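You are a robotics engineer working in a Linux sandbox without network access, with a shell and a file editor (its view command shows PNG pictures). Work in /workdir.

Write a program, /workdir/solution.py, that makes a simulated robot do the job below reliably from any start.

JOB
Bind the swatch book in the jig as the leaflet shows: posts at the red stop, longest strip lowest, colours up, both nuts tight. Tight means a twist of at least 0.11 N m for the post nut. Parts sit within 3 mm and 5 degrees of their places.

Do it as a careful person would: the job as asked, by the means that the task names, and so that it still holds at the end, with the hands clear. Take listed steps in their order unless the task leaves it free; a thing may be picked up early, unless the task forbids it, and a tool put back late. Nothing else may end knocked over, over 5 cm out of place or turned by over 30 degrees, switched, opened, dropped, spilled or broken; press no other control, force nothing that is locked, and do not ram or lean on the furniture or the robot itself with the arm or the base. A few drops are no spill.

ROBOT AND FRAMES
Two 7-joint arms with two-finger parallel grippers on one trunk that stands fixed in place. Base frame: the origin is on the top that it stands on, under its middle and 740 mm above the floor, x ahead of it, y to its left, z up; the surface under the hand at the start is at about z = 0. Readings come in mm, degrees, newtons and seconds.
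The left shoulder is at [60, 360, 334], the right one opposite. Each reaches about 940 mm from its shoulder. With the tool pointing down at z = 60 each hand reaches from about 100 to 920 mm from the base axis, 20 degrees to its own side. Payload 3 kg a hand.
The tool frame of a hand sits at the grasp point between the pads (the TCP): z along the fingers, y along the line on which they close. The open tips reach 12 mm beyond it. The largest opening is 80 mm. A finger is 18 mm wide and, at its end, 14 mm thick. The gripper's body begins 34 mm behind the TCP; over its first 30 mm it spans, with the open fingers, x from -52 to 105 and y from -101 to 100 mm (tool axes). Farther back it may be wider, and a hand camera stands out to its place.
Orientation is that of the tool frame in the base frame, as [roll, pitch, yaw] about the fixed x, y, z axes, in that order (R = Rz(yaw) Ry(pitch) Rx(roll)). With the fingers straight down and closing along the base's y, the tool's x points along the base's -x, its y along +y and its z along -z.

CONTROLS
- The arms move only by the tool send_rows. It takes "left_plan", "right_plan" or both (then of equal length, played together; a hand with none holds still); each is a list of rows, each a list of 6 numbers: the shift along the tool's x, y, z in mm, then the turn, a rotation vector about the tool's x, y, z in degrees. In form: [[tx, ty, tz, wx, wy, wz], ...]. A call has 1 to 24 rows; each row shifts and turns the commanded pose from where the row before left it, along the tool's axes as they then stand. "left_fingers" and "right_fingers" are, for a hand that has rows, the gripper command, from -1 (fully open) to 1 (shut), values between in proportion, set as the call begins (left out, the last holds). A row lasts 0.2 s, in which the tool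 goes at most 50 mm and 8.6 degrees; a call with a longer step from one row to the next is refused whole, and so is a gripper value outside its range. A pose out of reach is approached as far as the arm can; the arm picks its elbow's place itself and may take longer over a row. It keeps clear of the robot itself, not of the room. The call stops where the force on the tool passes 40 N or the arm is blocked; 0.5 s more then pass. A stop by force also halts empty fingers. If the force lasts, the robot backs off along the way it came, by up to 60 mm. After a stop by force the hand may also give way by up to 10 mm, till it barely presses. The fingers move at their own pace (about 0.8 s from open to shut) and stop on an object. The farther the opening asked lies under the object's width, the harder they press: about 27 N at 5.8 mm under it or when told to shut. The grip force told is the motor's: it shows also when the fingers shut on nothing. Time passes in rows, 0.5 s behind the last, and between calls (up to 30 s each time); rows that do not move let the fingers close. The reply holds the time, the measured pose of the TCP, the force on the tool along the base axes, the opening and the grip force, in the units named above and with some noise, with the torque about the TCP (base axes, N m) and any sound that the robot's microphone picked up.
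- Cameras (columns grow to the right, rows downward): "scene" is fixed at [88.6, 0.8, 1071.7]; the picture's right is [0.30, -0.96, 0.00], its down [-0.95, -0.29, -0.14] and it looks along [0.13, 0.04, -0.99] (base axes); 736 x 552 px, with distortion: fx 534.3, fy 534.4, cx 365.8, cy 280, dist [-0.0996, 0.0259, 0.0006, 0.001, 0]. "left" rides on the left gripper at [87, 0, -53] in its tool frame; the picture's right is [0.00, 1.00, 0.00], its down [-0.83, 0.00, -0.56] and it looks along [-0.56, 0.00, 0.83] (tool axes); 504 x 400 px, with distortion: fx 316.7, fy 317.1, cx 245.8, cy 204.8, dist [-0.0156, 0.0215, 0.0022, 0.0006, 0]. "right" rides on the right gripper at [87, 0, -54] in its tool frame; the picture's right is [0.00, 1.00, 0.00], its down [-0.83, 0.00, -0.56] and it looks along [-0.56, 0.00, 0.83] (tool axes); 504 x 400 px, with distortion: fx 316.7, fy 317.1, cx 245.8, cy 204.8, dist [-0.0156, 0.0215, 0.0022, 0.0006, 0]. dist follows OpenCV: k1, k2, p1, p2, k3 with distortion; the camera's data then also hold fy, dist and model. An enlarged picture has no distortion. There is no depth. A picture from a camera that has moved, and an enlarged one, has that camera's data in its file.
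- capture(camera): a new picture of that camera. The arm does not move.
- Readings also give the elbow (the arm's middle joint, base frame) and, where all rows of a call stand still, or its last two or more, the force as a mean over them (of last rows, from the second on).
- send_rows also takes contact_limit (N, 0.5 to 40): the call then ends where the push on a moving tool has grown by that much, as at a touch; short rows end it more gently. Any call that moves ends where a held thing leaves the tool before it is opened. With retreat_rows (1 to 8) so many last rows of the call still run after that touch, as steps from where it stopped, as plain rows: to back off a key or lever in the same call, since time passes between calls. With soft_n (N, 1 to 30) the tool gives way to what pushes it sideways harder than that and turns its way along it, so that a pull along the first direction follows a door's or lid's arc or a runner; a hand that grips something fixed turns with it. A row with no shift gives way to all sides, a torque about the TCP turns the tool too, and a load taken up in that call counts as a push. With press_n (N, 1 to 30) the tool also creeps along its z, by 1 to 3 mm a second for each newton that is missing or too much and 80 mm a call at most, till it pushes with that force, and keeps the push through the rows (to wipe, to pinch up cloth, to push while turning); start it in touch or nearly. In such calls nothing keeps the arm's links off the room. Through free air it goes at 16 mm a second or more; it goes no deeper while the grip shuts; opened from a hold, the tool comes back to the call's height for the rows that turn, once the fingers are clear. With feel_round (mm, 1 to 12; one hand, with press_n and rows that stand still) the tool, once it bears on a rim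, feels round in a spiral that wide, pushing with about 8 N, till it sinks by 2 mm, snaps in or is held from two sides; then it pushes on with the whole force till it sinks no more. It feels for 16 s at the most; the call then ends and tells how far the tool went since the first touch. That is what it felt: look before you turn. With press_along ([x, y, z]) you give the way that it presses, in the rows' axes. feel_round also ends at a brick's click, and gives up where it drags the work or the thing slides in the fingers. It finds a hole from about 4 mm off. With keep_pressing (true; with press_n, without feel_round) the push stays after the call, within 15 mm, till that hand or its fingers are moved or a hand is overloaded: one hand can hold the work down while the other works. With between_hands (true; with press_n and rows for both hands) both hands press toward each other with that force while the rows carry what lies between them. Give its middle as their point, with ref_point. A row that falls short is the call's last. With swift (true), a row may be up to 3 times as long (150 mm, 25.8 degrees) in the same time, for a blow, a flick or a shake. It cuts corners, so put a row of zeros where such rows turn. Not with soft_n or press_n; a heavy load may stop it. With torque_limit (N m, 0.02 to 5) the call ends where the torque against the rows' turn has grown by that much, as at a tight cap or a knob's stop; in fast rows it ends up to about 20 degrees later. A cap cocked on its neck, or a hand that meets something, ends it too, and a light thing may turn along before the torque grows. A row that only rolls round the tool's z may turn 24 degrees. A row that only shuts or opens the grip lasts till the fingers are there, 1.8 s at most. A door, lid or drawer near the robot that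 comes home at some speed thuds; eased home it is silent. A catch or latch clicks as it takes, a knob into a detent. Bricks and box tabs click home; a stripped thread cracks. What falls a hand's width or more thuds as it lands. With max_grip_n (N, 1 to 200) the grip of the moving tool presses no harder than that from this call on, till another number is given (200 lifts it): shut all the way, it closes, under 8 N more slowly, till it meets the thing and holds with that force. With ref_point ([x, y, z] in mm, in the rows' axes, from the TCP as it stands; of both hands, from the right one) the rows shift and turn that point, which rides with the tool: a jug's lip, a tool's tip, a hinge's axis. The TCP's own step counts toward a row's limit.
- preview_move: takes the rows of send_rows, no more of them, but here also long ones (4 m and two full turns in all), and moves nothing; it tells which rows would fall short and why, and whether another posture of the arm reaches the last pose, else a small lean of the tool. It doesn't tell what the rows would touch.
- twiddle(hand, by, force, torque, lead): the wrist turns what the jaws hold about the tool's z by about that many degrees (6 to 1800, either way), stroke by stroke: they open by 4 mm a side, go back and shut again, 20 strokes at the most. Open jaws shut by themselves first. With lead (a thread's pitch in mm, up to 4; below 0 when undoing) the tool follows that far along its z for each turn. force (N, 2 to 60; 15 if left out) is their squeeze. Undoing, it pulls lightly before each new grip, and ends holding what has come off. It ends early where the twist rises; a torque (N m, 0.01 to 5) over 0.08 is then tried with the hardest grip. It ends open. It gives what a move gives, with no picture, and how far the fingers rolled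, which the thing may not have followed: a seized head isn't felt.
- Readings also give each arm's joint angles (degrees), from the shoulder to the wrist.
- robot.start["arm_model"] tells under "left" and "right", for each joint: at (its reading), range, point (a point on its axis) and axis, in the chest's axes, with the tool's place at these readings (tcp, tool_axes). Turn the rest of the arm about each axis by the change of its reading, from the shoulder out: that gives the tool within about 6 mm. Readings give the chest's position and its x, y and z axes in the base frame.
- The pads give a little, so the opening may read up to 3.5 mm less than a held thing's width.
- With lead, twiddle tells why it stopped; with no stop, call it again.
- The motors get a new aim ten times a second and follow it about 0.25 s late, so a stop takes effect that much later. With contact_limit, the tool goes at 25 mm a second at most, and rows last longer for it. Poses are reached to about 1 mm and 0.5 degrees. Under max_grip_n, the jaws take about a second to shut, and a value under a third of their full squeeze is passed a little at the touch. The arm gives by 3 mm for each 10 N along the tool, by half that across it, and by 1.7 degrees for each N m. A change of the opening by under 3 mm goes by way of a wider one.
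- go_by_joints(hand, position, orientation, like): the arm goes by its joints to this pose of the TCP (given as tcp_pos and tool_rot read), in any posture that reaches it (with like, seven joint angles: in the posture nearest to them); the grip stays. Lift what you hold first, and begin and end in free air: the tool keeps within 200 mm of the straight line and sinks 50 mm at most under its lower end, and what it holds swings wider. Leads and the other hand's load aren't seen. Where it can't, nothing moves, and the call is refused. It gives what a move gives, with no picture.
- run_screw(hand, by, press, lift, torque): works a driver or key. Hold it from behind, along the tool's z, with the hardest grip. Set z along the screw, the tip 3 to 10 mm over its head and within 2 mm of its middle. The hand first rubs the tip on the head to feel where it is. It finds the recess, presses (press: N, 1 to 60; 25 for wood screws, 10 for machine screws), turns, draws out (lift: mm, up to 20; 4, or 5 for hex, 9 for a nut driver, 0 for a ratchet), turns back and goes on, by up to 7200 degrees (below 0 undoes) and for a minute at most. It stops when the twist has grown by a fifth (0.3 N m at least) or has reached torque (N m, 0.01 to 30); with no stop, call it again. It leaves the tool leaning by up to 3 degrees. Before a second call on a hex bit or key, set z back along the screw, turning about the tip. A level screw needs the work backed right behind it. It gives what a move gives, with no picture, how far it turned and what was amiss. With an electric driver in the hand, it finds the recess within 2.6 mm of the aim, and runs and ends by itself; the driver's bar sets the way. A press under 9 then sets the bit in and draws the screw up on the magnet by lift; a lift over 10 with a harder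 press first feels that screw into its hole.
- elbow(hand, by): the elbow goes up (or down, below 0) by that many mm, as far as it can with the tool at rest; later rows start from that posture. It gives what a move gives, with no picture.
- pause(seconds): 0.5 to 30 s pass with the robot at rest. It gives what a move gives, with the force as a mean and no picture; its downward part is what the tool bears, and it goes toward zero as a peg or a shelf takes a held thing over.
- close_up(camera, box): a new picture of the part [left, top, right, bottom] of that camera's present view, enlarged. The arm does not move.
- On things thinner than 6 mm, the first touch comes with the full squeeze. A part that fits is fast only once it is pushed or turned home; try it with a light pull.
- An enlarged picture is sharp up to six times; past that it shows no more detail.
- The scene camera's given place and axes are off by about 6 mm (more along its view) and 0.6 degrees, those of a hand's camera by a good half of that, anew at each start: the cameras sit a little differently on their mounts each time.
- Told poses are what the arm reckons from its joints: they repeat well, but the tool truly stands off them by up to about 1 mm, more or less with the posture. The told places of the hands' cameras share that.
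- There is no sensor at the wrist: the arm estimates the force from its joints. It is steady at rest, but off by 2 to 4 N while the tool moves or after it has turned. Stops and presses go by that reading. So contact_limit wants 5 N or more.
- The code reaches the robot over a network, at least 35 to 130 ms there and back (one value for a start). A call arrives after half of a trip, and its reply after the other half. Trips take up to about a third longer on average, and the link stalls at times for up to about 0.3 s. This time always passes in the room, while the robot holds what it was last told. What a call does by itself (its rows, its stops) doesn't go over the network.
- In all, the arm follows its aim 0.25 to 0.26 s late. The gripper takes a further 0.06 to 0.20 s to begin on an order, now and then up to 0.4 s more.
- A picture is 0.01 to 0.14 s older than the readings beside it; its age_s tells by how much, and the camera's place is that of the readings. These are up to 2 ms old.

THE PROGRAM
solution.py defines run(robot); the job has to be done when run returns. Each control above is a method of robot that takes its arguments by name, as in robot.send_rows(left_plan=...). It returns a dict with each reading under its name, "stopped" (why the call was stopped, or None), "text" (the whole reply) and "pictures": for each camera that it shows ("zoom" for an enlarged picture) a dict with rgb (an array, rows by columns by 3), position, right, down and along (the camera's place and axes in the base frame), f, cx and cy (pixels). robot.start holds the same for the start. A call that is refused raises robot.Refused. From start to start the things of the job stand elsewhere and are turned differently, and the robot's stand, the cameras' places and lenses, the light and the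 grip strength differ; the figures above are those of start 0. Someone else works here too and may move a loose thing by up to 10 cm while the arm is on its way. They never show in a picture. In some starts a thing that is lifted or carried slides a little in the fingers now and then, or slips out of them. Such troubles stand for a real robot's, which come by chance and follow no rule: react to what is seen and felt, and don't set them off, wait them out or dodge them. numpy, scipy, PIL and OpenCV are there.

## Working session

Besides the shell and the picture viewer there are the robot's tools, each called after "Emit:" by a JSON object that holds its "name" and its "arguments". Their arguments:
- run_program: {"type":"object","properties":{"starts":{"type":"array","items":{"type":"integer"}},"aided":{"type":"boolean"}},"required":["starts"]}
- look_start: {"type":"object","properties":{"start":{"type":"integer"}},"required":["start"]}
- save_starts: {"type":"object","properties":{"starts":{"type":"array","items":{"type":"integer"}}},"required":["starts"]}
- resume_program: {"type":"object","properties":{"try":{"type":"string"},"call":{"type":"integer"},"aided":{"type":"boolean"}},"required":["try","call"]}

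Start 0 reads:
t: 0.0
left_tcp_pos: [502.6, 280.9, 283.6]
left_tool_rot: [180.0, -0.1, -180.0]
left_ft_force: [0.0, 0.0, 0.0]
left_ft_torque: [0.0, 0.0, 0.0]
left_gripper_width: 79.9
left_gripper_force: 0.1
left_joint angles: [4.6, -13.3, 5.5, 141.0, 1.6, 52.3, 8.9]
left_elbow: [66.0, 352.0, 660.1]
right_tcp_pos: [559.2, -280.9, 257.2]
right_tool_rot: [180.0, 0.0, -180.0]
right_ft_force: [0.0, 0.0, 0.0]
right_ft_torque: [0.0, 0.0, 0.0]
right_gripper_width: 79.9
right_gripper_force: 0.1
right_joint angles: [4.6, -1.8, 4.3, 132.6, 0.2, 49.2, 8.9]
right_elbow: [131.9, -348.1, 652.1]
chest position: [0.0, -0.2, 334.1]
chest axes: [[1.0, 0.0, 0.0], [0.0, 1.0, 0.0], [0.0, 0.0, 1.0]]
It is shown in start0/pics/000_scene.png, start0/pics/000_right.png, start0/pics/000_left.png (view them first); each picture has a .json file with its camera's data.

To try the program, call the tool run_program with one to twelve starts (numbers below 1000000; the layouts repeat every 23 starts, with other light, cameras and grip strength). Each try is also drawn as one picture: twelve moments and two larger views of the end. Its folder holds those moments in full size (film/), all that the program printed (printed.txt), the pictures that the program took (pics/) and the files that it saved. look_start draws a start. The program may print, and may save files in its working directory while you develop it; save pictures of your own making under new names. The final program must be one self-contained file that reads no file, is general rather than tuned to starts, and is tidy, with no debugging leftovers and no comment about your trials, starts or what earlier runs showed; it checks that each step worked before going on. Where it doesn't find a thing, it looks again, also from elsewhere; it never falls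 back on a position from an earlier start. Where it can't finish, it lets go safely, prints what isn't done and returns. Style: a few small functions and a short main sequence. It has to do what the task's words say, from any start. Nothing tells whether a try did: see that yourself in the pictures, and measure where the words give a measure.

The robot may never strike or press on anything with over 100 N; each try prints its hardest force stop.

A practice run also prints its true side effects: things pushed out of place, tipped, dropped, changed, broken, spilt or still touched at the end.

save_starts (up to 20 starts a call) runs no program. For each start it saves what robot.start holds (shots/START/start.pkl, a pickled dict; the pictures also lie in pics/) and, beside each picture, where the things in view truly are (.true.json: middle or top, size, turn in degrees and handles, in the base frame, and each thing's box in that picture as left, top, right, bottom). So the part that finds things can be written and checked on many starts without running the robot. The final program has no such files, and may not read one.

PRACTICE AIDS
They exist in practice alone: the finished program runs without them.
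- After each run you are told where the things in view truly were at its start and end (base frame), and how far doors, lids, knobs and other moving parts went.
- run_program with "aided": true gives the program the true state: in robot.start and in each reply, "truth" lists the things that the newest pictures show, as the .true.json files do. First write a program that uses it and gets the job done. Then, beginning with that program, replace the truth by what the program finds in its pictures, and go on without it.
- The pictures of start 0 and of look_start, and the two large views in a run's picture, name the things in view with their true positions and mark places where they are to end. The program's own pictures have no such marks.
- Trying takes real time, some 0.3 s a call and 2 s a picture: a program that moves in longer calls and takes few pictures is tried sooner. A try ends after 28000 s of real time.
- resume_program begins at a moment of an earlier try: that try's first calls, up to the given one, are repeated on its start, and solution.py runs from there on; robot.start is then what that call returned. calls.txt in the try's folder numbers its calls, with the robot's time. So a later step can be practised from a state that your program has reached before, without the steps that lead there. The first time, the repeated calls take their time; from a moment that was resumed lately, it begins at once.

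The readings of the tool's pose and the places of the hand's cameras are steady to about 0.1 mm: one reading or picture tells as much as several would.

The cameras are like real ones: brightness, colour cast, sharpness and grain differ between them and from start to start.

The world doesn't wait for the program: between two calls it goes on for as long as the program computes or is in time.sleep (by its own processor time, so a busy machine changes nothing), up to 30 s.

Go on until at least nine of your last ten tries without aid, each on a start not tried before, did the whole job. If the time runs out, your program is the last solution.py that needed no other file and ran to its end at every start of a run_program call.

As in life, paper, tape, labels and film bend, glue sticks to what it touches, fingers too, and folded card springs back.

```bash
cd /workdir; ls -laR . | head -50; cat start0/pics/*.json; nproc; python3 -V
```

```text
.:
total 16
drwxr-xr-x  4 agent agent 4096 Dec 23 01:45 .
drwxr-xr-x 22 root  root  4096 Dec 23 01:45 ..
drwxr-xr-x  2 agent agent 4096 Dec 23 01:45 pics
drwxr-xr-x  3 agent agent 4096 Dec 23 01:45 start0

./pics:
total 8
drwxr-xr-x 2 agent agent 4096 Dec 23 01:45 .
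drwxr-xr-x 4 agent agent 4096 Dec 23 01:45 ..

./start0:
total 12
drwxr-xr-x 3 agent agent 4096 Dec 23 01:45 .
drwxr-xr-x 4 agent agent 4096 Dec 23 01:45 ..
drwxr-xr-x 2 agent agent 4096 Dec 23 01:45 pics

./start0/pics:
total 1048
drwxr-xr-x 2 agent agent   4096 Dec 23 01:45 .
drwxr-xr-x 3 agent agent   4096 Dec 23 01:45 ..
-rw-r--r-- 1 agent agent    270 Jan  1  1970 000_left.json
-rw-r--r-- 1 agent agent 249595 Jan  1  1970 000_left.png
-rw-r--r-- 1 agent agent    272 Jan  1  1970 000_right.json
-rw-r--r-- 1 agent agent 279234 Jan  1  1970 000_right.png
-rw-r--r-- 1 agent agent    266 Jan  1  1970 000_scene.json
-rw-r--r-- 1 agent agent 518450 Jan  1  1970 000_scene.png
{"position": [415.6, 280.5, 338.1], "right": [0.0009, 1.0, -0.0016], "down": [0.8274, 0.0002, 0.5615], "along": [0.5615, -0.0018, -0.8274], "f": 316.7, "cx": 245.8, "cy": 204.8, "fy": 317.1, "dist": [-0.0156, 0.0215, 0.0022, 0.0006, 0], "model": "radial", "age_s": 0.05}{"position": [472.6, -281.4, 310.1], "right": [-0.0001, 1.0, -0.0014], "down": [0.8264, 0.0008, 0.5631], "along": [0.5631, -0.0011, -0.8264], "f": 316.7, "cx": 245.8, "cy": 204.8, "fy": 317.1, "dist": [-0.0156, 0.0215, 0.0022, 0.0006, 0], "model": "radial", "age_s": 0.02}{"position": [88.6, 0.8, 1071.7], "right": [0.2962, -0.9551, 0.0], "down": [-0.9464, -0.2935, -0.135], "along": [0.129, 0.04, -0.9908], "f": 534.3, "cx": 365.8, "cy": 280.0, "fy": 534.4, "dist": [-0.0996, 0.0259, 0.0006, 0.001, 0], "model": "radial", "age_s": 0.049}2
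Python 3.13.15
```

View /workdir/start0/pics/000_scene.png

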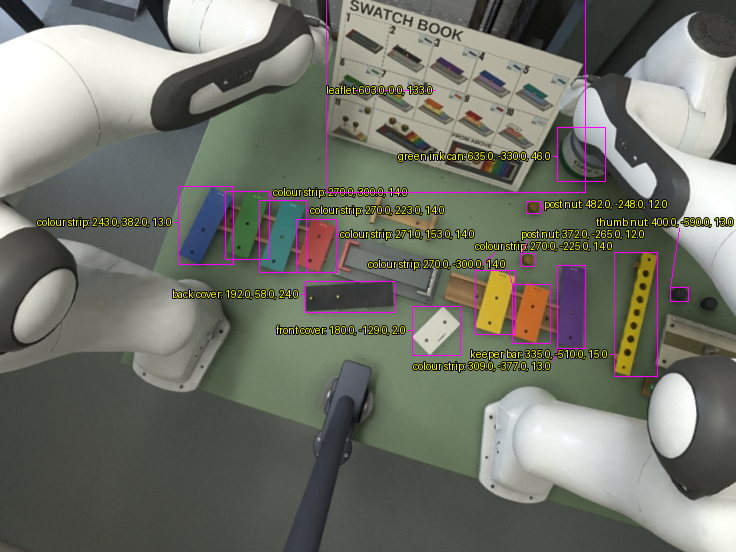

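View /workdir/start0/pics/000_right.png

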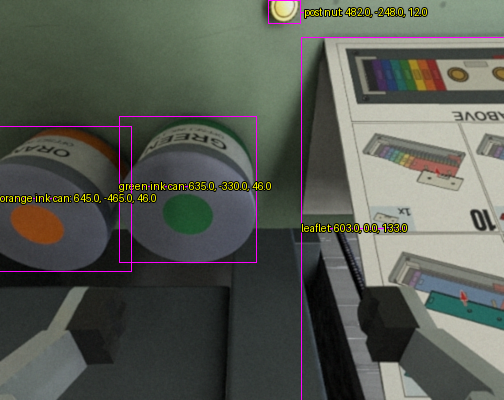

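View /workdir/start0/pics/000_left.png

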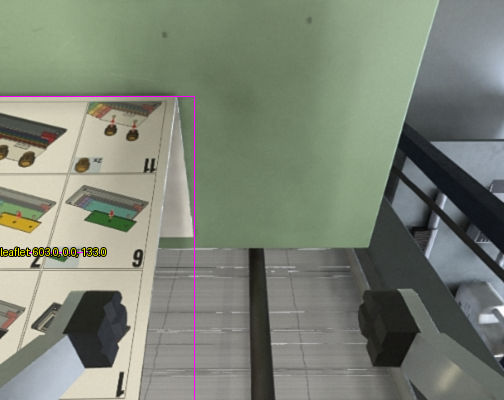

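Emit:
{"name": "save_starts", "arguments": {"starts": [0,1,2,3,4,5,6,7,8,9,10,11]}}

```text
shots/0: start.pkl, pics/000_scene.true.json, pics/000_right.true.json, pics/000_left.true.json
shots/1: start.pkl, pics/000_scene.true.json, pics/000_right.true.json, pics/000_left.true.json
shots/2: start.pkl, pics/000_scene.true.json, pics/000_right.true.json, pics/000_left.true.json
shots/3: start.pkl, pics/000_scene.true.json, pics/000_right.true.json, pics/000_left.true.json
shots/4: start.pkl, pics/000_scene.true.json, pics/000_right.true.json, pics/000_left.true.json
shots/5: start.pkl, pics/000_scene.true.json, pics/000_right.true.json, pics/000_left.true.json
shots/6: start.pkl, pics/000_scene.true.json, pics/000_right.true.json, pics/000_left.true.json
shots/7: start.pkl, pics/000_scene.true.json, pics/000_right.true.json, pics/000_left.true.json
shots/8: start.pkl, pics/000_scene.true.json, pics/000_right.true.json, pics/000_left.true.json
shots/9: start.pkl, pics/000_scene.true.json, pics/000_right.true.json, pics/000_left.true.json
shots/10: start.pkl, pics/000_scene.true.json, pics/000_right.true.json, pics/000_left.true.json
shots/11: start.pkl, pics/000_scene.true.json, pics/000_right.true.json, pics/000_left.true.json
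```

```bash
cd /workdir; cat > solution.py <<'E'
import numpy as np
from PIL import Image
def run(robot):
    print({k:(v if k not in('pictures',) else {c:{a:b for a,b in p.items() if a!='rgb'} for c,p in v.items()}) for k,v in robot.start.items()})
    for i,b in enumerate([[320,0,590,200],[325,0,460,100],[400,20,590,130],[325,60,460,160],[420,90,560,195],[300,185,470,320],[325,220,445,310],[170,170,350,305],[430,230,610,365],[400,290,480,360],[490,190,590,280]]):
        r=robot.close_up(camera='scene',box=b)
        p=r['pictures']['zoom']
        print(r['text'],{a:b for a,b in p.items() if a!='rgb'},p['rgb'].shape)
        Image.fromarray(p['rgb']).save(f'z{i}.png')
E
```

```text
(no output)
```

Emit:
{"name": "run_program", "arguments": {"starts": [0], "aided": true}}

```text
start 0: the program ran to its end; ended at 4 s after 11 calls; force stops 0; side effects: none; picture: runs/002_start0/film.png
truly, at the start (base frame, mm): back cover middle [192.0, 58.0, 24.0], turned -69.0 degrees; colour strip middle [309.0, -377.0, 13.0], turned 9.0 degrees; colour strip middle [243.0, 382.0, 13.0], turned -10.0 degrees; colour strip middle [270.0, 223.0, 14.0], turned 0.0 degrees; colour strip middle [270.0, 300.0, 14.0], turned 0.0 degrees; colour strip middle [270.0, -225.0, 14.0], turned 0.0 degrees; colour strip middle [270.0, -300.0, 14.0], turned 0.0 degrees; colour strip middle [271.0, 153.0, 14.0], turned -2.0 degrees; front cover middle [180.0, -129.0, 2.0], turned -28.0 degrees; post nut middle [372.0, -265.0, 12.0], turned 149.0 degrees; post nut middle [482.0, -248.0, 12.0], turned 140.0 degrees; green ink can middle [635.0, -330.0, 46.0], turned -87.0 degrees; orange ink can middle [645.0, -465.0, 46.0], turned -80.0 degrees; leaflet middle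 [603.0, 0.0, 133.0], turned -90.0 degrees; keeper bar middle [335.0, -510.0, 15.0], turned 0.0 degrees; thumb nut middle [400.0, -590.0, 13.0], turned -180.0 degrees
truly, at the end (base frame, mm): back cover middle [192.0, 58.0, 24.0], turned -69.0 degrees; colour strip middle [309.0, -377.0, 13.0], turned 9.0 degrees; colour strip middle [243.0, 382.0, 13.0], turned -10.0 degrees; colour strip middle [270.0, 223.0, 14.0], turned 0.0 degrees; colour strip middle [270.0, 300.0, 14.0], turned 0.0 degrees; colour strip middle [270.0, -225.0, 14.0], turned 0.0 degrees; colour strip middle [270.0, -300.0, 14.0], turned 0.0 degrees; colour strip middle [271.0, 153.0, 14.0], turned -2.0 degrees; front cover middle [180.0, -129.0, 2.0], turned -28.0 degrees; post nut middle [372.0, -265.0, 12.0], turned 149.0 degrees; post nut middle [482.0, -248.0, 12.0], turned 140.0 degrees; green ink can middle [635.0, -330.0, 46.0], turned -87.0 degrees; orange ink can middle [645.0, -465.0, 46.0], turned -80.0 degrees; leaflet middle [603.0, 0.0, 133.0], turned -90.0 degrees; keeper bar middle [335.0, -510.0, 15.0], turned 0.0 degrees; thumb nut middle [400.0, -590.0, 13.0], turned -180.0 degrees
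: 1056.7, 'age_s': 0.046} (550, 736, 3)
5.30 times; it has an f, cx and cy of its own {'position': array([8.8600e+01, 8.0000e-01, 1.0717e+03]), 'right': array([ 0.2962, -0.9551,  0.    ]), 'down': array([-0.9464, -0.2935, -0.135 ]), 'along': array([ 0.129 ,  0.04  , -0.9908]), 'f': 2831.7, 'cx': 223.9, 'cy': 1189.9, 'age_s': 0.03} (550, 736, 3)
5.02 times; it has an f, cx and cy of its own {'position': array([8.8600e+01, 8.0000e-01, 1.0717e+03]), 'right': array([ 0.2962, -0.9551,  0.    ]), 'down': array([-0.9464, -0.2935, -0.135 ]), 'along': array([ 0.129 ,  0.04  , -0.9908]), 'f': 2682.3, 'cx': -268.1, 'cy': 978.4, 'age_s': 0.024} (550, 736, 3)
4.05 times; it has an f, cx and cy of its own {'position': array([8.8600e+01, 8.0000e-01, 1.0717e+03]), 'right': array([ 0.2962, -0.9551,  0.    ]), 'down': array([-0.9464, -0.2935, -0.135 ]), 'along': array([ 0.129 ,  0.04  , -0.9908]), 'f': 2166.2, 'cx': 289.3, 'cy': 387.6, 'age_s': 0.034} (550, 736, 3)
6.10 times; it has an f, cx and cy of its own {'position': array([8.8600e+01, 8.0000e-01, 1.0717e+03]), 'right': array([ 0.2962, -0.9551,  0.    ]), 'down': array([-0.9464, -0.2935, -0.135 ]), 'along': array([ 0.129 ,  0.04  , -0.9908]), 'f': 3257.8, 'cx': 250.3, 'cy': 367.0, 'age_s': 0.017} (550, 736, 3)
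4.00 times; it has an f, cx and cy of its own {'position': array([8.8600e+01, 8.0000e-01, 1.0717e+03]), 'right': array([ 0.2962, -0.9551,  0.    ]), 'down': array([-0.9464, -0.2935, -0.135 ]), 'along': array([ 0.129 ,  0.04  , -0.9908]), 'f': 2139.8, 'cx': 799.1, 'cy': 448.9, 'age_s': 0.041} (550, 736, 3)
3.97 times; it has an f, cx and cy of its own {'position': array([8.8600e+01, 8.0000e-01, 1.0717e+03]), 'right': array([ 0.2962, -0.9551,  0.    ]), 'down': array([-0.9464, -0.2935, -0.135 ]), 'along': array([ 0.129 ,  0.04  , -0.9908]), 'f': 2122.6, 'cx': -255.3, 'cy': 204.2, 'age_s': 0.031} (550, 736, 3)
7.81 times; it has an f, cx and cy of its own {'position': array([8.8600e+01, 8.0000e-01, 1.0717e+03]), 'right': array([ 0.2962, -0.9551,  0.    ]), 'down': array([-0.9464, -0.2935, -0.135 ]), 'along': array([ 0.129 ,  0.04  , -0.9908]), 'f': 4173.6, 'cx': -214.3, 'cy': -78.2, 'age_s': 0.048} (550, 736, 3)
5.99 times; it has an f, cx and cy of its own {'position': array([8.8600e+01, 8.0000e-01, 1.0717e+03]), 'right': array([ 0.2962, -0.9551,  0.    ]), 'down': array([-0.9464, -0.2935, -0.135 ]), 'along': array([ 0.129 ,  0.04  , -0.9908]), 'f': 3201.8, 'cx': -690.9, 'cy': 550.3, 'age_s': 0.048} (550, 736, 3)
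```

```bash
cd /workdir; ls -R runs | head -60; head -c 9000 runs/002_start0/printed.txt; echo; cat shots/0/pics/000_scene.true.json
```

```text
runs:
002_start0

runs/002_start0:
calls.txt
film
film.png
pics
printed.txt
solution.py
z0.png
z1.png
z10.png
z2.png
z3.png
z4.png
z5.png
z6.png
z7.png
z8.png
z9.png

runs/002_start0/film:
00_0s.png
01_0s.png
02_0s.png
03_0s.png
04_0s.png
05_0s.png
06_4s.png
07_4s.png
08_4s.png
09_4s.png
10_4s.png
11_4s.png

runs/002_start0/pics:
000_left.json
000_left.png
000_right.json
000_right.png
000_scene.json
000_scene.png
001_zoom.json
001_zoom.png
002_zoom.json
002_zoom.png
003_zoom.json
003_zoom.png
004_zoom.json
004_zoom.png
005_zoom.json
005_zoom.png
006_zoom.json
006_zoom.png
007_zoom.json
007_zoom.png
008_zoom.json
008_zoom.png
009_zoom.json
{'stopped': None, 'text': 't: 0.0\nleft_tcp_pos: [502.6, 280.9, 283.6]\nleft_tool_rot: [180.0, -0.1, -180.0]\nleft_ft_force: [0.0, 0.0, 0.0]\nleft_ft_torque: [0.0, 0.0, 0.0]\nleft_gripper_width: 79.9\nleft_gripper_force: 0.1\nleft_joint angles: [4.6, -13.3, 5.5, 141.0, 1.6, 52.3, 8.9]\nleft_elbow: [66.0, 352.0, 660.1]\nright_tcp_pos: [559.2, -280.9, 257.2]\nright_tool_rot: [180.0, 0.0, -180.0]\nright_ft_force: [0.0, 0.0, 0.0]\nright_ft_torque: [0.0, 0.0, 0.0]\nright_gripper_width: 79.9\nright_gripper_force: 0.1\nright_joint angles: [4.6, -1.8, 4.3, 132.6, 0.2, 49.2, 8.9]\nright_elbow: [131.9, -348.1, 652.1]\nchest position: [0.0, -0.2, 334.1]\nchest axes: [[1.0, 0.0, 0.0], [0.0, 1.0, 0.0], [0.0, 0.0, 1.0]]', 't': 0.0, 'left_tcp_pos': [502.6, 280.9, 283.6], 'left_tool_rot': [180.0, -0.1, -180.0], 'left_ft_force': [0.0, 0.0, 0.0], 'left_ft_torque': [0.0, 0.0, 0.0], 'left_gripper_width': 79.9, 'left_gripper_force': 0.1, 'left_joint angles': [4.6, -13.3, 5.5, 141.0, 1.6, 52.3, 8.9], 'left_elbow':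 [66.0, 352.0, 660.1], 'right_tcp_pos': [559.2, -280.9, 257.2], 'right_tool_rot': [180.0, 0.0, -180.0], 'right_ft_force': [0.0, 0.0, 0.0], 'right_ft_torque': [0.0, 0.0, 0.0], 'right_gripper_width': 79.9, 'right_gripper_force': 0.1, 'right_joint angles': [4.6, -1.8, 4.3, 132.6, 0.2, 49.2, 8.9], 'right_elbow': [131.9, -348.1, 652.1], 'chest position': [0.0, -0.2, 334.1], 'chest axes': [[1.0, 0.0, 0.0], [0.0, 1.0, 0.0], [0.0, 0.0, 1.0]], 'truth': [{'name': 'back cover', 'centre': [192.0, 58.0, 24.0], 'size': [176.0, 50.0, 37.0], 'yaw': -69.0, 'tilt': 5, 'foot_top_z': [0.0, 47.0]}, {'name': 'colour strip', 'centre': [309.0, -377.0, 13.0], 'size': [165.0, 50.0, 3.0], 'yaw': 9.0, 'tilt': 7, 'foot_top_z': [0.0, 25.0]}, {'name': 'colour strip', 'centre': [243.0, 382.0, 13.0], 'size': [154.0, 50.0, 3.0], 'yaw': -10.0, 'tilt': 8, 'foot_top_z': [0.0, 26.0]}, {'name': 'colour strip', 'centre': [270.0, 223.0, 14.0], 'size': [143.0, 50.0, 3.0], 'yaw': 0.0, 'tilt': 0, 'foot_top_z': [12.0, 15.0]}, {'name': 'colour strip', 'centre': [270.0, 300.0, 14.0], 'size': [132.0, 50.0, 3.0], 'yaw': 0.0, 'tilt': 0, 'foot_top_z': [12.0, 15.0]}, {'name': 'colour strip', 'centre': [270.0, -225.0, 14.0], 'size': [121.0, 50.0, 3.0], 'yaw': 0.0, 'tilt': 0, 'foot_top_z': [12.0, 15.0]}, {'name': 'colour strip', 'centre': [270.0, -300.0, 14.0], 'size': [110.0, 50.0, 3.0], 'yaw': 0.0, 'tilt': 0, 'foot_top_z': [12.0, 15.0]}, {'name': 'colour strip', 'centre': [271.0, 153.0, 14.0], 'size': [99.0, 50.0, 3.0], 'yaw': -2.0, 'tilt': 0, 'foot_top_z': [12.0, 15.0]}, {'name': 'front cover', 'centre': [180.0, -129.0, 2.0], 'size': [88.0, 50.0, 3.0], 'yaw': -28.0, 'tilt': 0, 'foot_top_z': [0.0, 3.0]}, {'name': 'post nut', 'centre': [372.0, -265.0, 12.0], 'size': [24.0, 23.0, 23.0], 'yaw': 149.0, 'tilt': 0, 'foot_top_z':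 [0.0, 23.0], 'handles': [[372.0, -265.0, 17.0]]}, {'name': 'post nut', 'centre': [482.0, -248.0, 12.0], 'size': [24.0, 23.0, 23.0], 'yaw': 140.0, 'tilt': 0, 'foot_top_z': [0.0, 23.0], 'handles': [[482.0, -248.0, 17.0]]}, {'name': 'green ink can', 'centre': [635.0, -330.0, 46.0], 'size': [119.0, 119.0, 92.0], 'yaw': -87.0, 'tilt': 0, 'foot_top_z': [0.0, 92.0]}, {'name': 'orange ink can', 'centre': [645.0, -465.0, 46.0], 'size': [119.0, 119.0, 92.0], 'yaw': -80.0, 'tilt': 0, 'foot_top_z': [0.0, 92.0]}, {'name': 'leaflet', 'centre': [603.0, 0.0, 133.0], 'size': [420.0, 193.0, 265.0], 'yaw': -90.0, 'tilt': 0, 'foot_top_z': [0.0, 265.0]}, {'name': 'keeper bar', 'centre': [335.0, -510.0, 15.0], 'size': [256.0, 30.0, 6.0], 'yaw': 0.0, 'tilt': 0, 'foot_top_z': [12.0, 18.0]}, {'name': 'thumb nut', 'centre': [400.0, -590.0, 13.0], 'size': [28.0, 27.0, 26.0], 'yaw': -180.0, 'tilt': 0, 'foot_top_z': [0.0, 26.0], 'handles': [[400.0, -590.0, 20.0]]}], 'pictures': {'scene': {'position': array([8.8600e+01, 8.0000e-01, 1.0717e+03]), 'right': array([ 0.2962, -0.9551,  0.    ]), 'down': array([-0.9464, -0.2935, -0.135 ]), 'along': array([ 0.129 ,  0.04  , -0.9908]), 'f': 534.3, 'cx': 365.8, 'cy': 280.0, 'fy': 534.4, 'dist': array([-0.0996,  0.0259,  0.0006,  0.001 ,  0.    ]), 'model': 'radial', 'age_s': 0.049}, 'right': {'position': array([ 472.6, -281.4,  310.1]), 'right': array([-1.0e-04,  1.0e+00, -1.4e-03]), 'down': array([8.264e-01, 8.000e-04, 5.631e-01]), 'along': array([ 0.5631, -0.0011, -0.8264]), 'f': 316.7, 'cx': 245.8, 'cy': 204.8, 'fy': 317.1, 'dist': array([-0.0156,  0.0215,  0.0022,  0.0006,  0.    ]), 'model': 'radial', 'age_s': 0.02}, 'left': {'position': array([415.6, 280.5, 338.1]), 'right': array([ 9.0e-04,  1.0e+00, -1.6e-03]), 'down': array([8.274e-01, 2.000e-04, 5.615e-01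]), 'along': array([ 0.5615, -0.0018, -0.8274]), 'f': 316.7, 'cx': 245.8, 'cy': 204.8, 'fy': 317.1, 'dist': array([-0.0156,  0.0215,  0.0022,  0.0006,  0.    ]), 'model': 'radial', 'age_s': 0.05}}, 'arm_model': {'left': {'at': [4.58, -13.34, 5.46, 141.03, 1.6, 52.32, 8.88], 'range': [[-164.0, 164.0], [-99.0, 99.0], [-164.0, 164.0], [6.0, 174.0], [-164.0, 164.0], [-33.0, 179.0], [-209.0, 119.0]], 'point': [[60.0, 360.0, 0.0], [60.0, 360.0, 0.0], [-12.7, 365.8, 307.5], [66.4, 351.6, 326.5], [415.9, 294.4, 156.7], [415.9, 294.4, 156.7], [502.7, 280.8, 49.6]], 'axis': [[0.0, 0.0, -1.0], [0.0799, 0.9968, 0.0], [0.2299, -0.0184, -0.973], [0.1718, 0.9849, 0.0219], [-0.7813, 0.1226, 0.612], [0.155, 0.9879, -0.0001], [0.001, 0.0, 1.0]], 'slides': [False, False, False, False, False, False, False], 'tcp': [502.6, 280.8, -50.4], 'tool_axes': [[-1.0, 0.0007, 0.0011], [0.0007, 1.0, 0.0], [-0.001, 0.0, -1.0]]}, 'right': {'at': [4.63, -1.79, 4.35, 132.56, 0.17, 49.21, 8.86], 'range': [[-164.0, 164.0], [-99.0, 99.0], [-164.0, 164.0], [6.0, 174.0], [-164.0, 164.0], [-33.0, 179.0], [-209.0, 119.0]], 'point': [[60.0, -360.0, 0.0], [60.0, -360.0, 0.0], [50.2, -360.8, 315.9], [131.6, -347.9, 318.5], [472.1, -294.6, 130.2], [472.1, -294.6, 130.2], [559.1, -281.0, 23.2]], 'axis': [[0.0, 0.0, 1.0], [-0.0808, 0.9967, 0.0], [-0.0312, -0.0025, 0.9995], [-0.156, 0.9878, -0.0024], [0.7483, 0.1166, -0.6531], [-0.1541, 0.9881, -0.0002], [0.0003, -0.0001, -1.0]], 'slides': [False, False, False, False, False, False, False], 'tcp': [559.1, -281.0, -76.8], 'tool_axes': [[-1.0, -0.0002, -0.0003], [-0.0002, 1.0, -0.0001], [0.0003, -0.0001, -1.0]]}}}
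2.59 times; it has an f, cx and cy of its own {'position': array([8.8600e+01, 8.0000e-01, 1.0717e+03]), 'right': array([ 0.2962, -0.9551,  0.    ]), 'down': array([-0.9464, -0.2935, -0.135 ]), 'along': array([ 0.129 ,  0.04  , -0.9908]), 'f': 1385.4, 'cx': 126.0, 'cy': 758.5, 'age_s': 0.033} (550, 736, 3)
5.17 times; it has an f, cx and cy of its own {'position': array([8.8600e+01, 8.0000e-01, 1.0717e+03]), 'right': array([ 0.2962, -0.9551,  0.    ]), 'down': array([-0.9464, -0.2935, -0.135 ]), 'along': array([ 0.129 ,  0.04  , -0.9908]), 'f': 2761.8, 'cx': 226.3, 'cy': 1492.1, 'age_s': 0.02} (550, 736, 3)
3.70 times; it has an f, cx and cy of its own {'position': array([8.8600e+01, 8.0000e-01, 1.0717e+03]), 'right': array([ 0.2962, -0.9551,  0.    ]), 'down': array([-0.9464, -0.2935, -0.135 ]), 'along': array([ 0.129 ,  0.04  , -0.9908]), 'f': 1979.3, 'cx': -127.7, 'cy': 1056.7, 'age_s': 0.046} (550, 736, 3)
5.30 times; it has an f, cx and cy of its own {'position': array([8.8600e+01, 8.0000e-01, 1.0717e+03]), 'right': array([ 0.2962, -0.9551,  0.    ]), 'down': array([-0.9464, -0.2935, -0.135 ]), 'along': array([ 0.129 ,  0.04  , -0.9908]), 'f': 2831.7, 'cx': 223.9, 'cy': 1189.9, 'age_s': 0.03} (550, 736, 3)
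5.02 times; it has an f, cx and cy of its own {'position': array([8.8600e+01, 8.0000e-01, 1.0717e+03]), 'right': array([ 0.2962, -0.9551,  0.    ]), 'down': array([-0.9464, -0.2935, -0.135 ]), 'along': array([ 0.129 ,  0.04  , -0.9908]), 'f': 2682.3, 'cx': -268.1, 'cy': 978.4, 'age_s': 0.024} (550, 736, 3)
4.05 times; it has an f, cx and cy of its own {'position': array([8.8600e+01, 8.0000e-01, 1.0717e+03]), 'right': array([ 0.2962, -0.9551,  0.    ]), 'down': array([-0.9464, -0.2935, -0.135 ]), 'along': array([ 0.129 ,  0.04  , -0.9908]), 'f': 2166.2, 'cx': 289.3, 'cy': 387.6, 'age_s': 0.034} (550, 736, 3)
6.10 times; it has an f, cx and cy of its own {'position': array([8.8600e+01, 8.0000e-01, 1.0717e+03]), 'right': array([ 0.2962, -0.9551,  0.    ]), 'down': array([-0.9464, -0.2935, -0.135 ]), 'along': array([ 0.129 ,  0.04  , -0.9908]), 'f': 3257.8, 'cx': 250.3, 'cy': 367.0, 'age_s': 0.017} (550, 736, 3)
4.00 times; it has an f, cx and cy of its own {'position': array([8.8600e+01, 8.0000e-01, 1.0717e+03]), 'right': array([ 0.2962, -0.9551,  0.    ]), 'down': array([-0.9464, -0.2935, -0.135 ]), 'along': array([ 0.129 ,  0.04  , -0.9908]), 'f': 2139.8, 'cx': 799.1, 'cy': 448.9, 'age_s': 0.041} (550, 736, 3)
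3.97 times; it has an f, cx and cy of its own {'position': array([8.8600e+01, 8.0000e-01, 1.0717e+03]), 'right': array([ 0.2962, -0.9551,  0.    ]), 'down': array([-0.9464, -0.2935, -0.135 ]), 'along': array([ 0.129 ,  0.04  , -0.9908]), 'f': 2122.6, 'cx': -255.3, 'cy': 204.2, 'age_s'
{"time_s": 0.0, "things": [{"name": "back cover", "centre": [192.0, 58.0, 24.0], "size": [176.0, 50.0, 37.0], "yaw": -69.0, "tilt": 5, "foot_top_z": [0.0, 47.0], "box": [305, 281, 394, 312]}, {"name": "colour strip", "centre": [309.0, -377.0, 13.0], "size": [165.0, 50.0, 3.0], "yaw": 9.0, "tilt": 7, "foot_top_z": [0.0, 25.0], "box": [557, 265, 585, 348]}, {"name": "colour strip", "centre": [243.0, 382.0, 13.0], "size": [154.0, 50.0, 3.0], "yaw": -10.0, "tilt": 8, "foot_top_z": [0.0, 26.0], "box": [178, 186, 233, 264]}, {"name": "colour strip", "centre": [270.0, 223.0, 14.0], "size": [143.0, 50.0, 3.0], "yaw": 0.0, "tilt": 0, "foot_top_z": [12.0, 15.0], "box": [259, 200, 306, 272]}, {"name": "colour strip", "centre": [270.0, 300.0, 14.0], "size": [132.0, 50.0, 3.0], "yaw": 0.0, "tilt": 0, "foot_top_z": [12.0, 15.0], "box": [225, 191, 269, 259]}, {"name": "colour strip", "centre": [270.0, -225.0, 14.0], "size": [121.0, 50.0, 3.0], "yaw": 0.0, "tilt": 0, "foot_top_z": [12.0, 15.0], "box": [475, 270, 515, 334]}, {"name": "colour strip", "centre": [270.0, -300.0, 14.0], "size": [110.0, 50.0, 3.0], "yaw": 0.0, "tilt": 0, "foot_top_z": [12.0, 15.0], "box": [512, 284, 550, 343]}, {"name": "colour strip", "centre": [271.0, 153.0, 14.0], "size": [99.0, 50.0, 3.0], "yaw": -2.0, "tilt": 0, "foot_top_z": [12.0, 15.0], "box": [296, 219, 336, 272]}, {"name": "front cover", "centre": [180.0, -129.0, 2.0], "size": [88.0, 50.0, 3.0], "yaw": -28.0, "tilt": 0, "foot_top_z": [0.0, 3.0], "box": [412, 306, 460, 355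]}, {"name": "post nut", "centre": [372.0, -265.0, 12.0], "size": [24.0, 23.0, 23.0], "yaw": 149.0, "tilt": 0, "foot_top_z": [0.0, 23.0], "handles": [[372.0, -265.0, 17.0]], "box": [521, 253, 534, 266]}, {"name": "post nut", "centre": [482.0, -248.0, 12.0], "size": [24.0, 23.0, 23.0], "yaw": 140.0, "tilt": 0, "foot_top_z": [0.0, 23.0], "handles": [[482.0, -248.0, 17.0]], "box": [526, 201, 540, 213]}, {"name": "green ink can", "centre": [635.0, -330.0, 46.0], "size": [119.0, 119.0, 92.0], "yaw": -87.0, "tilt": 0, "foot_top_z": [0.0, 92.0], "box": [557, 127, 605, 181]}, {"name": "orange ink can", "centre": [645.0, -465.0, 46.0], "size": [119.0, 119.0, 92.0], "yaw": -80.0, "tilt": 0, "foot_top_z": [0.0, 92.0]}, {"name": "leaflet", "centre": [603.0, 0.0, 133.0], "size": [420.0, 193.0, 265.0], "yaw": -90.0, "tilt": 0, "foot_top_z": [0.0, 265.0], "box": [326, -7, 585, 192]}, {"name": "keeper bar", "centre": [335.0, -510.0, 15.0], "size": [256.0, 30.0, 6.0], "yaw": 0.0, "tilt": 0, "foot_top_z": [12.0, 18.0], "box": [614, 252, 657, 376]}, {"name": "thumb nut", "centre": [400.0, -590.0, 13.0], "size": [28.0, 27.0, 26.0], "yaw": -180.0, "tilt": 0, "foot_top_z": [0.0, 26.0], "handles": [[400.0, -590.0, 20.0]], "box": [670, 287, 688, 301]}]}
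```

View /workdir/runs/002_start0/z0.png

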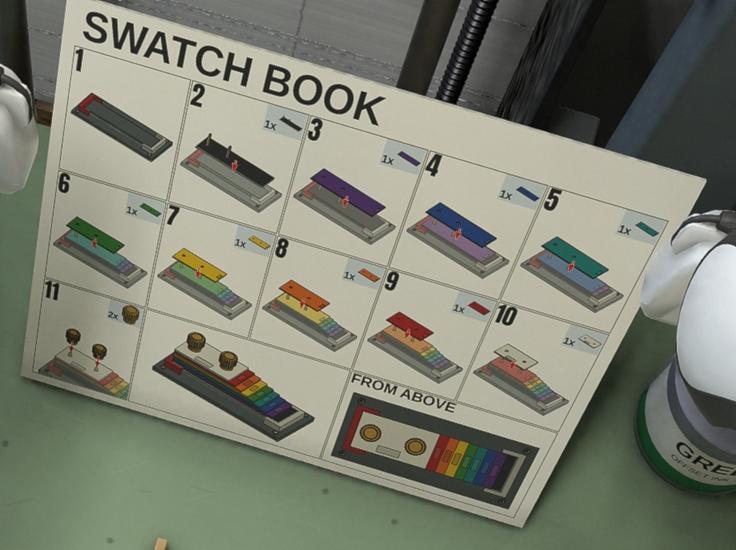

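View /workdir/runs/002_start0/z5.png

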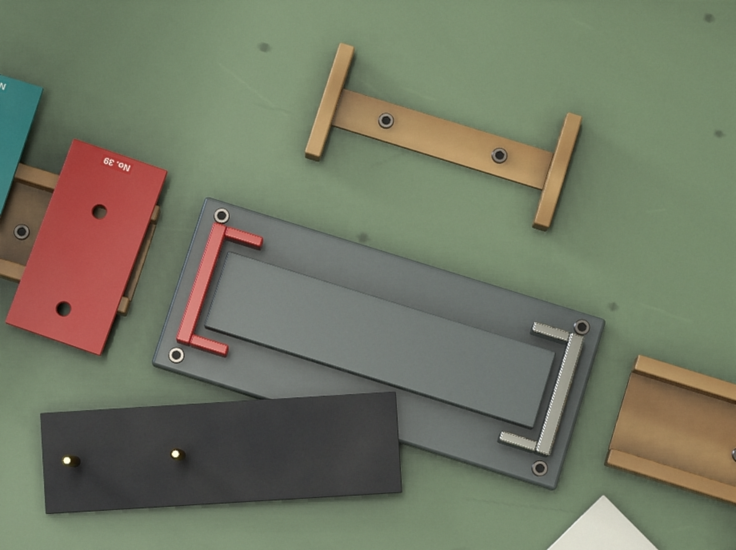

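View /workdir/runs/002_start0/film.png

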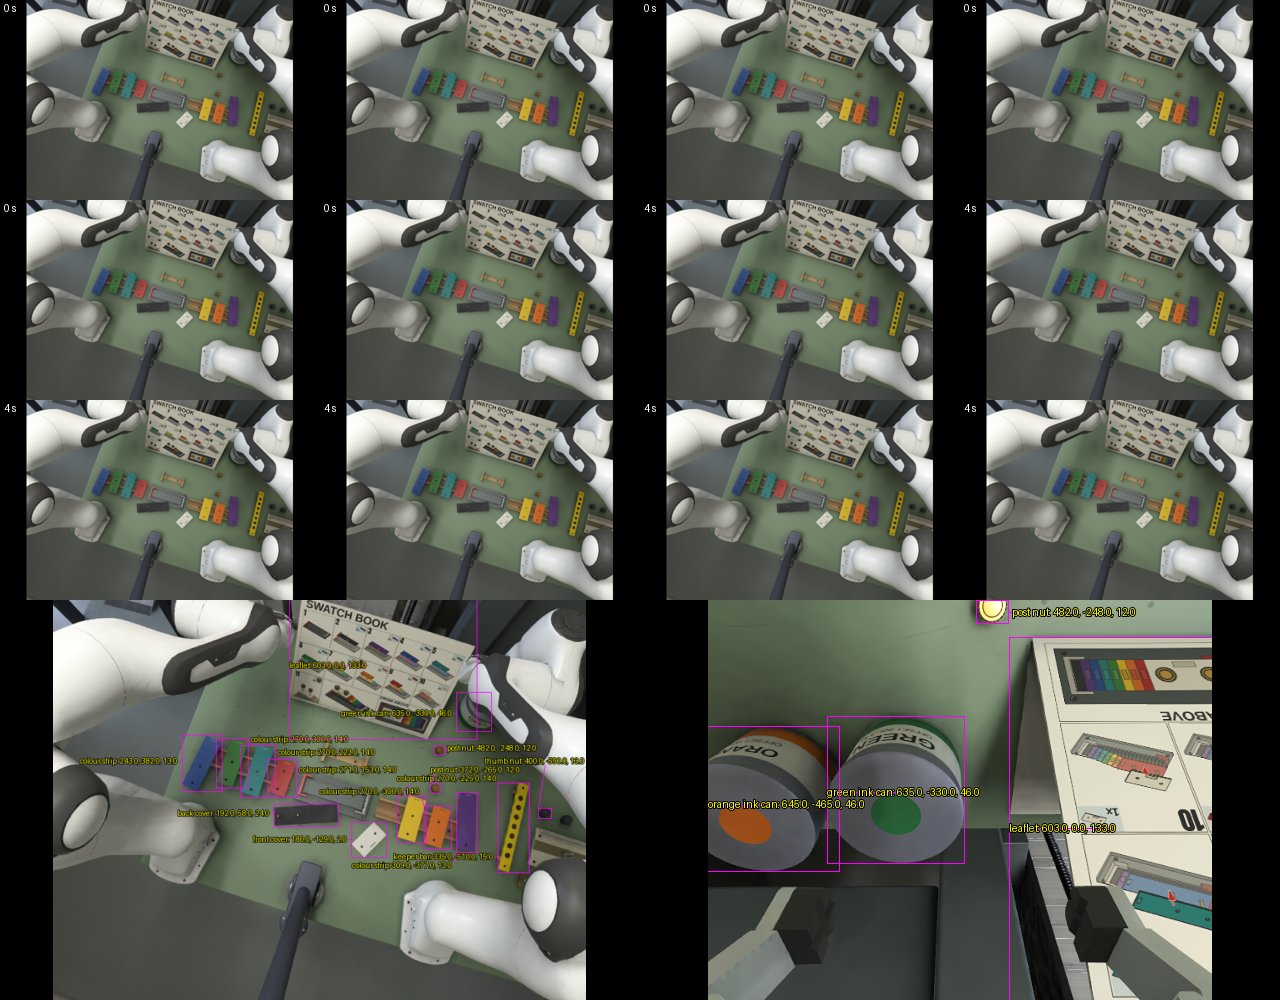

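```bash
cd /workdir; cat > mont.py <<'E'
import sys
from PIL import Image
def mont(files,out,cols,scale=1.0):
    ims=[Image.open(f).convert('RGB') if isinstance(f,str) else Image.fromarray(f) for f in files]
    ims=[i.resize((int(i.width*scale),int(i.height*scale)),Image.LANCZOS) for i in ims]
    w=max(i.width for i in ims);h=max(i.height for i in ims)
    rows=(len(ims)+cols-1)//cols
    M=Image.new('RGB',(w*cols,h*rows))
    for k,i in enumerate(ims):M.paste(i,((k%cols)*w,(k//cols)*h))
    M.save(out)
if __name__=='__main__':
    mont(sys.argv[4:],sys.argv[1],int(sys.argv[2]),float(sys.argv[3]))
E
R=runs/002_start0; python3 mont.py /tmp/a.png 2 1 $R/z3.png $R/z4.png $R/z7.png $R/z8.png
python3 mont.py /tmp/b.png 3 0.9 shots/{1,2,3,4,5,6}/pics/000_scene.png
python3 mont.py /tmp/c.png 3 0.9 shots/{7,8,9,10,11}/pics/000_scene.png
python3 - <<'E'
import json
for s in range(12):
    d=json.load(open(f'/workdir/shots/{s}/pics/000_scene.true.json'))
    print(s)
    for t in d['things']:
        if t['name'] in('back cover','colour strip','front cover','post nut','leaflet'):print('  ',t['name'][:6],t['centre'],t['size'][0],t['yaw'],t['tilt'],t['foot_top_z'])
E
```

```text
0
   back c [192.0, 58.0, 24.0] 176.0 -69.0 5 [0.0, 47.0]
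   colour [309.0, -377.0, 13.0] 165.0 9.0 7 [0.0, 25.0]
   colour [243.0, 382.0, 13.0] 154.0 -10.0 8 [0.0, 26.0]
   colour [270.0, 223.0, 14.0] 143.0 0.0 0 [12.0, 15.0]
   colour [270.0, 300.0, 14.0] 132.0 0.0 0 [12.0, 15.0]
   colour [270.0, -225.0, 14.0] 121.0 0.0 0 [12.0, 15.0]
   colour [270.0, -300.0, 14.0] 110.0 0.0 0 [12.0, 15.0]
   colour [271.0, 153.0, 14.0] 99.0 -2.0 0 [12.0, 15.0]
   front  [180.0, -129.0, 2.0] 88.0 -28.0 0 [0.0, 3.0]
   post n [372.0, -265.0, 12.0] 24.0 149.0 0 [0.0, 23.0]
   post n [482.0, -248.0, 12.0] 24.0 140.0 0 [0.0, 23.0]
   leafle [603.0, 0.0, 133.0] 420.0 -90.0 0 [0.0, 265.0]
1
   back c [428.0, 146.0, 25.0] 176.0 -100.0 4 [0.0, 49.0]
   colour [308.0, -374.0, 13.0] 165.0 6.0 8 [0.0, 25.0]
   colour [281.0, 376.0, 14.0] 154.0 -7.0 0 [12.0, 15.0]
   colour [235.0, 231.0, 12.0] 143.0 2.0 8 [0.0, 24.0]
   colour [270.0, 300.0, 14.0] 132.0 0.0 0 [12.0, 15.0]
   colour [270.0, -225.0, 14.0] 121.0 0.0 0 [12.0, 15.0]
   colour [270.0, -300.0, 14.0] 110.0 0.0 0 [12.0, 15.0]
   colour [259.0, 152.0, 14.0] 99.0 2.0 0 [12.0, 15.0]
   front  [146.0, -68.0, 2.0] 88.0 29.0 0 [0.0, 3.0]
   post n [441.0, -178.0, 12.0] 24.0 110.0 0 [0.0, 23.0]
   post n [426.0, -296.0, 12.0] 24.0 31.0 0 [0.0, 23.0]
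   leafle [606.0, -17.0, 133.0] 420.0 -91.0 0 [0.0, 265.0]
2
   back c [389.0, 272.0, 28.0] 176.0 143.0 13 [2.0, 54.0]
   colour [321.0, -82.0, 11.0] 165.0 -6.0 7 [0.0, 23.0]
   colour [276.0, 697.0, 14.0] 154.0 -5.0 0 [12.0, 15.0]
   colour [237.0, 526.0, 12.0] 143.0 -2.0 9 [0.0, 25.0]
   colour [270.0, 600.0, 14.0] 132.0 0.0 0 [12.0, 15.0]
   colour [270.0, 75.0, 14.0] 121.0 0.0 0 [12.0, 15.0]
   colour [270.0, 0.0, 14.0] 110.0 0.0 0 [12.0, 15.0]
   colour [277.0, 450.0, 14.0] 99.0 -1.0 0 [12.0, 15.0]
   front  [270.0, 150.0, 14.0] 88.0 0.0 0 [12.0, 15.0]
   post n [359.0, 142.0, 12.0] 24.0 147.0 0 [0.0, 23.0]
   post n [473.0, 70.0, 12.0] 24.0 55.0 0 [0.0, 23.0]
   leafle [604.0, 300.0, 133.0] 420.0 -90.0 0 [0.0, 265.0]
3
   back c [429.0, 599.0, 19.0] 176.0 88.0 0 [0.0, 37.0]
   colour [333.0, -13.0, 8.0] 165.0 19.0 15 [0.0, 16.0]
   colour [228.0, 805.0, 11.0] 154.0 8.0 22 [0.0, 21.0]
   colour [270.0, 625.0, 14.0] 143.0 0.0 0 [12.0, 15.0]
   colour [268.0, 711.0, 14.0] 132.0 -1.0 0 [12.0, 15.0]
   colour [270.0, 175.0, 14.0] 121.0 0.0 0 [12.0, 15.0]
   colour [266.0, 109.0, 14.0] 110.0 0.0 0 [12.0, 15.0]
   colour [270.0, 550.0, 14.0] 99.0 0.0 0 [12.0, 15.0]
   front  [383.0, 284.0, 2.0] 88.0 13.0 0 [0.0, 3.0]
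   post n [442.0, 203.0, 12.0] 24.0 -119.0 0 [0.0, 23.0]
   post n [369.0, 143.0, 12.0] 24.0 -21.0 0 [0.0, 23.0]
   leafle [590.0, 363.0, 133.0] 420.0 -88.0 0 [0.0, 265.0]
4
   back c [364.0, 453.0, 25.0] 176.0 -104.0 4 [0.0, 49.0]
   colour [253.0, -108.0, 11.0] 165.0 -10.0 23 [0.0, 22.0]
   colour [335.0, 700.0, 10.0] 154.0 -12.0 6 [0.0, 20.0]
   colour [270.0, 525.0, 14.0] 143.0 0.0 0 [12.0, 15.0]
   colour [270.0, 600.0, 14.0] 132.0 0.0 0 [12.0, 15.0]
   colour [270.0, 75.0, 14.0] 121.0 0.0 0 [12.0, 15.0]
   colour [270.0, 0.0, 14.0] 110.0 0.0 0 [12.0, 15.0]
   colour [270.0, 450.0, 14.0] 99.0 0.0 0 [12.0, 15.0]
   front  [274.0, 151.0, 14.0] 88.0 2.0 0 [12.0, 15.0]
   post n [430.0, 171.0, 12.0] 24.0 143.0 0 [0.0, 23.0]
   post n [384.0, 125.0, 12.0] 24.0 -171.0 0 [0.0, 23.0]
   leafle [584.0, 340.0, 133.0] 420.0 -91.0 0 [0.0, 265.0]
5
   back c [414.0, 214.0, 19.0] 176.0 -60.0 0 [0.0, 37.0]
   colour [390.0, -400.0, 2.0] 165.0 7.0 0 [0.0, 3.0]
   colour [386.0, 372.0, 2.0] 154.0 0.0 0 [0.0, 3.0]
   colour [270.0, 225.0, 14.0] 143.0 0.0 0 [12.0, 15.0]
   colour [270.0, 300.0, 14.0] 132.0 0.0 0 [12.0, 15.0]
   colour [267.0, -221.0, 14.0] 121.0 1.0 0 [12.0, 15.0]
   colour [270.0, -300.0, 14.0] 110.0 0.0 0 [12.0, 15.0]
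   colour [270.0, 150.0, 14.0] 99.0 0.0 0 [12.0, 15.0]
   front  [154.0, -83.0, 2.0] 88.0 5.0 0 [0.0, 3.0]
   post n [411.0, -188.0, 12.0] 24.0 4.0 0 [0.0, 23.0]
   post n [467.0, -313.0, 12.0] 24.0 127.0 0 [0.0, 23.0]
   leafle [606.0, -15.0, 133.0] 420.0 -88.0 0 [0.0, 265.0]
6
   back c [424.0, 259.0, 26.0] 176.0 -86.0 20 [0.0, 52.0]
   colour [334.0, -102.0, 10.0] 165.0 -10.0 6 [0.0, 20.0]
   colour [256.0, 678.0, 14.0] 154.0 -1.0 0 [12.0, 15.0]
   colour [223.0, 531.0, 11.0] 143.0 -1.0 7 [0.0, 21.0]
   colour [270.0, 600.0, 14.0] 132.0 0.0 0 [12.0, 15.0]
   colour [270.0, 75.0, 14.0] 121.0 0.0 0 [12.0, 15.0]
   colour [270.0, 0.0, 14.0] 110.0 0.0 0 [12.0, 15.0]
   colour [274.0, 458.0, 14.0] 99.0 3.0 0 [12.0, 15.0]
   front  [243.0, 152.0, 13.0] 88.0 2.0 15 [0.0, 26.0]
   post n [450.0, 120.0, 12.0] 24.0 -175.0 0 [0.0, 23.0]
   post n [377.0, 127.0, 12.0] 24.0 -5.0 0 [0.0, 23.0]
   leafle [591.0, 290.0, 133.0] 420.0 -89.0 0 [0.0, 265.0]
7
   back c [411.0, 401.0, 19.0] 176.0 -43.0 0 [0.0, 37.0]
   colour [192.0, -101.0, 9.0] 165.0 18.0 5 [0.0, 18.0]
   colour [229.0, 697.0, 11.0] 154.0 5.0 7 [0.0, 23.0]
   colour [272.0, 532.0, 14.0] 143.0 0.0 0 [12.0, 15.0]
   colour [270.0, 600.0, 14.0] 132.0 0.0 0 [12.0, 15.0]
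   colour [270.0, 75.0, 14.0] 121.0 0.0 0 [12.0, 15.0]
   colour [264.0, 8.0, 14.0] 110.0 -2.0 0 [12.0, 15.0]
   colour [258.0, 449.0, 14.0] 99.0 5.0 0 [12.0, 15.0]
   front  [270.0, 150.0, 14.0] 88.0 0.0 0 [12.0, 15.0]
   post n [409.0, 153.0, 12.0] 24.0 79.0 0 [0.0, 23.0]
   post n [361.0, 169.0, 12.0] 24.0 136.0 0 [0.0, 23.0]
   leafle [604.0, 300.0, 133.0] 420.0 -90.0 0 [0.0, 265.0]
8
   back c [412.0, 556.0, 19.0] 176.0 40.0 0 [0.0, 37.0]
   colour [304.0, 17.0, 13.0] 165.0 3.0 8 [0.0, 27.0]
   colour [274.0, 766.0, 14.0] 154.0 0.0 0 [12.0, 15.0]
   colour [270.0, 625.0, 14.0] 143.0 0.0 0 [12.0, 15.0]
   colour [270.0, 700.0, 14.0] 132.0 0.0 0 [12.0, 15.0]
   colour [270.0, 175.0, 14.0] 121.0 0.0 0 [12.0, 15.0]
   colour [270.0, 100.0, 14.0] 110.0 0.0 0 [12.0, 15.0]
   colour [152.0, 491.0, 2.0] 99.0 0.0 0 [0.0, 3.0]
   front  [270.0, 250.0, 14.0] 88.0 0.0 0 [12.0, 15.0]
   post n [369.0, 296.0, 12.0] 24.0 -6.0 0 [0.0, 23.0]
   post n [433.0, 149.0, 12.0] 24.0 125.0 0 [0.0, 23.0]
9
   back c [353.0, 261.0, 28.0] 176.0 -60.0 6 [0.0, 56.0]
   colour [182.0, -58.0, 12.0] 165.0 11.0 14 [0.0, 23.0]
   colour [181.0, 736.0, 12.0] 154.0 3.0 8 [0.0, 23.0]
   colour [220.0, 575.0, 14.0] 143.0 0.0 0 [12.0, 15.0]
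   colour [216.0, 644.0, 14.0] 132.0 -2.0 0 [12.0, 15.0]
   colour [216.0, 131.0, 14.0] 121.0 -2.0 0 [12.0, 15.0]
   colour [220.0, 50.0, 14.0] 110.0 0.0 0 [12.0, 15.0]
   colour [220.0, 500.0, 14.0] 99.0 0.0 0 [12.0, 15.0]
   front  [83.0, 243.0, 2.0] 88.0 6.0 0 [0.0, 3.0]
   post n [330.0, 130.0, 12.0] 24.0 137.0 0 [0.0, 23.0]
   leafle [562.0, 361.0, 133.0] 420.0 -90.0 0 [0.0, 265.0]
10
   back c [377.0, 216.0, 26.0] 176.0 110.0 5 [0.0, 52.0]
   colour [280.0, -309.0, 12.0] 165.0 13.0 13 [0.0, 23.0]
   colour [215.0, 515.0, 9.0] 154.0 2.0 17 [0.0, 18.0]
   colour [270.0, 325.0, 14.0] 143.0 0.0 0 [12.0, 15.0]
   colour [268.0, 406.0, 14.0] 132.0 2.0 0 [12.0, 15.0]
   colour [270.0, -125.0, 14.0] 121.0 0.0 0 [12.0, 15.0]
   colour [270.0, -200.0, 14.0] 110.0 0.0 0 [12.0, 15.0]
   colour [270.0, 250.0, 14.0] 99.0 0.0 0 [12.0, 15.0]
   front  [276.0, -51.0, 14.0] 88.0 -3.0 0 [12.0, 15.0]
   post n [475.0, -154.0, 12.0] 24.0 -64.0 0 [0.0, 23.0]
   post n [417.0, -246.0, 12.0] 24.0 -36.0 0 [0.0, 23.0]
   leafle [583.0, 198.0, 133.0] 420.0 -96.0 0 [0.0, 265.0]
11
   back c [420.0, 159.0, 19.0] 176.0 128.0 0 [0.0, 37.0]
   colour [238.0, -410.0, 10.0] 165.0 -9.0 20 [0.0, 20.0]
   colour [278.0, 370.0, 14.0] 154.0 2.0 0 [12.0, 15.0]
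   colour [270.0, 225.0, 14.0] 143.0 0.0 0 [12.0, 15.0]
   colour [270.0, 300.0, 14.0] 132.0 0.0 0 [12.0, 15.0]
   colour [268.0, -219.0, 14.0] 121.0 2.0 0 [12.0, 15.0]
   colour [263.0, -297.0, 14.0] 110.0 0.0 0 [12.0, 15.0]
   colour [270.0, 150.0, 14.0] 99.0 0.0 0 [12.0, 15.0]
   front  [270.0, -150.0, 14.0] 88.0 0.0 0 [12.0, 15.0]
   post n [380.0, -213.0, 12.0] 24.0 144.0 0 [0.0, 23.0]
   post n [420.0, -320.0, 12.0] 24.0 179.0 0 [0.0, 23.0]
   leafle [606.0, 38.0, 133.0] 420.0 -91.0 0 [0.0, 265.0]
```

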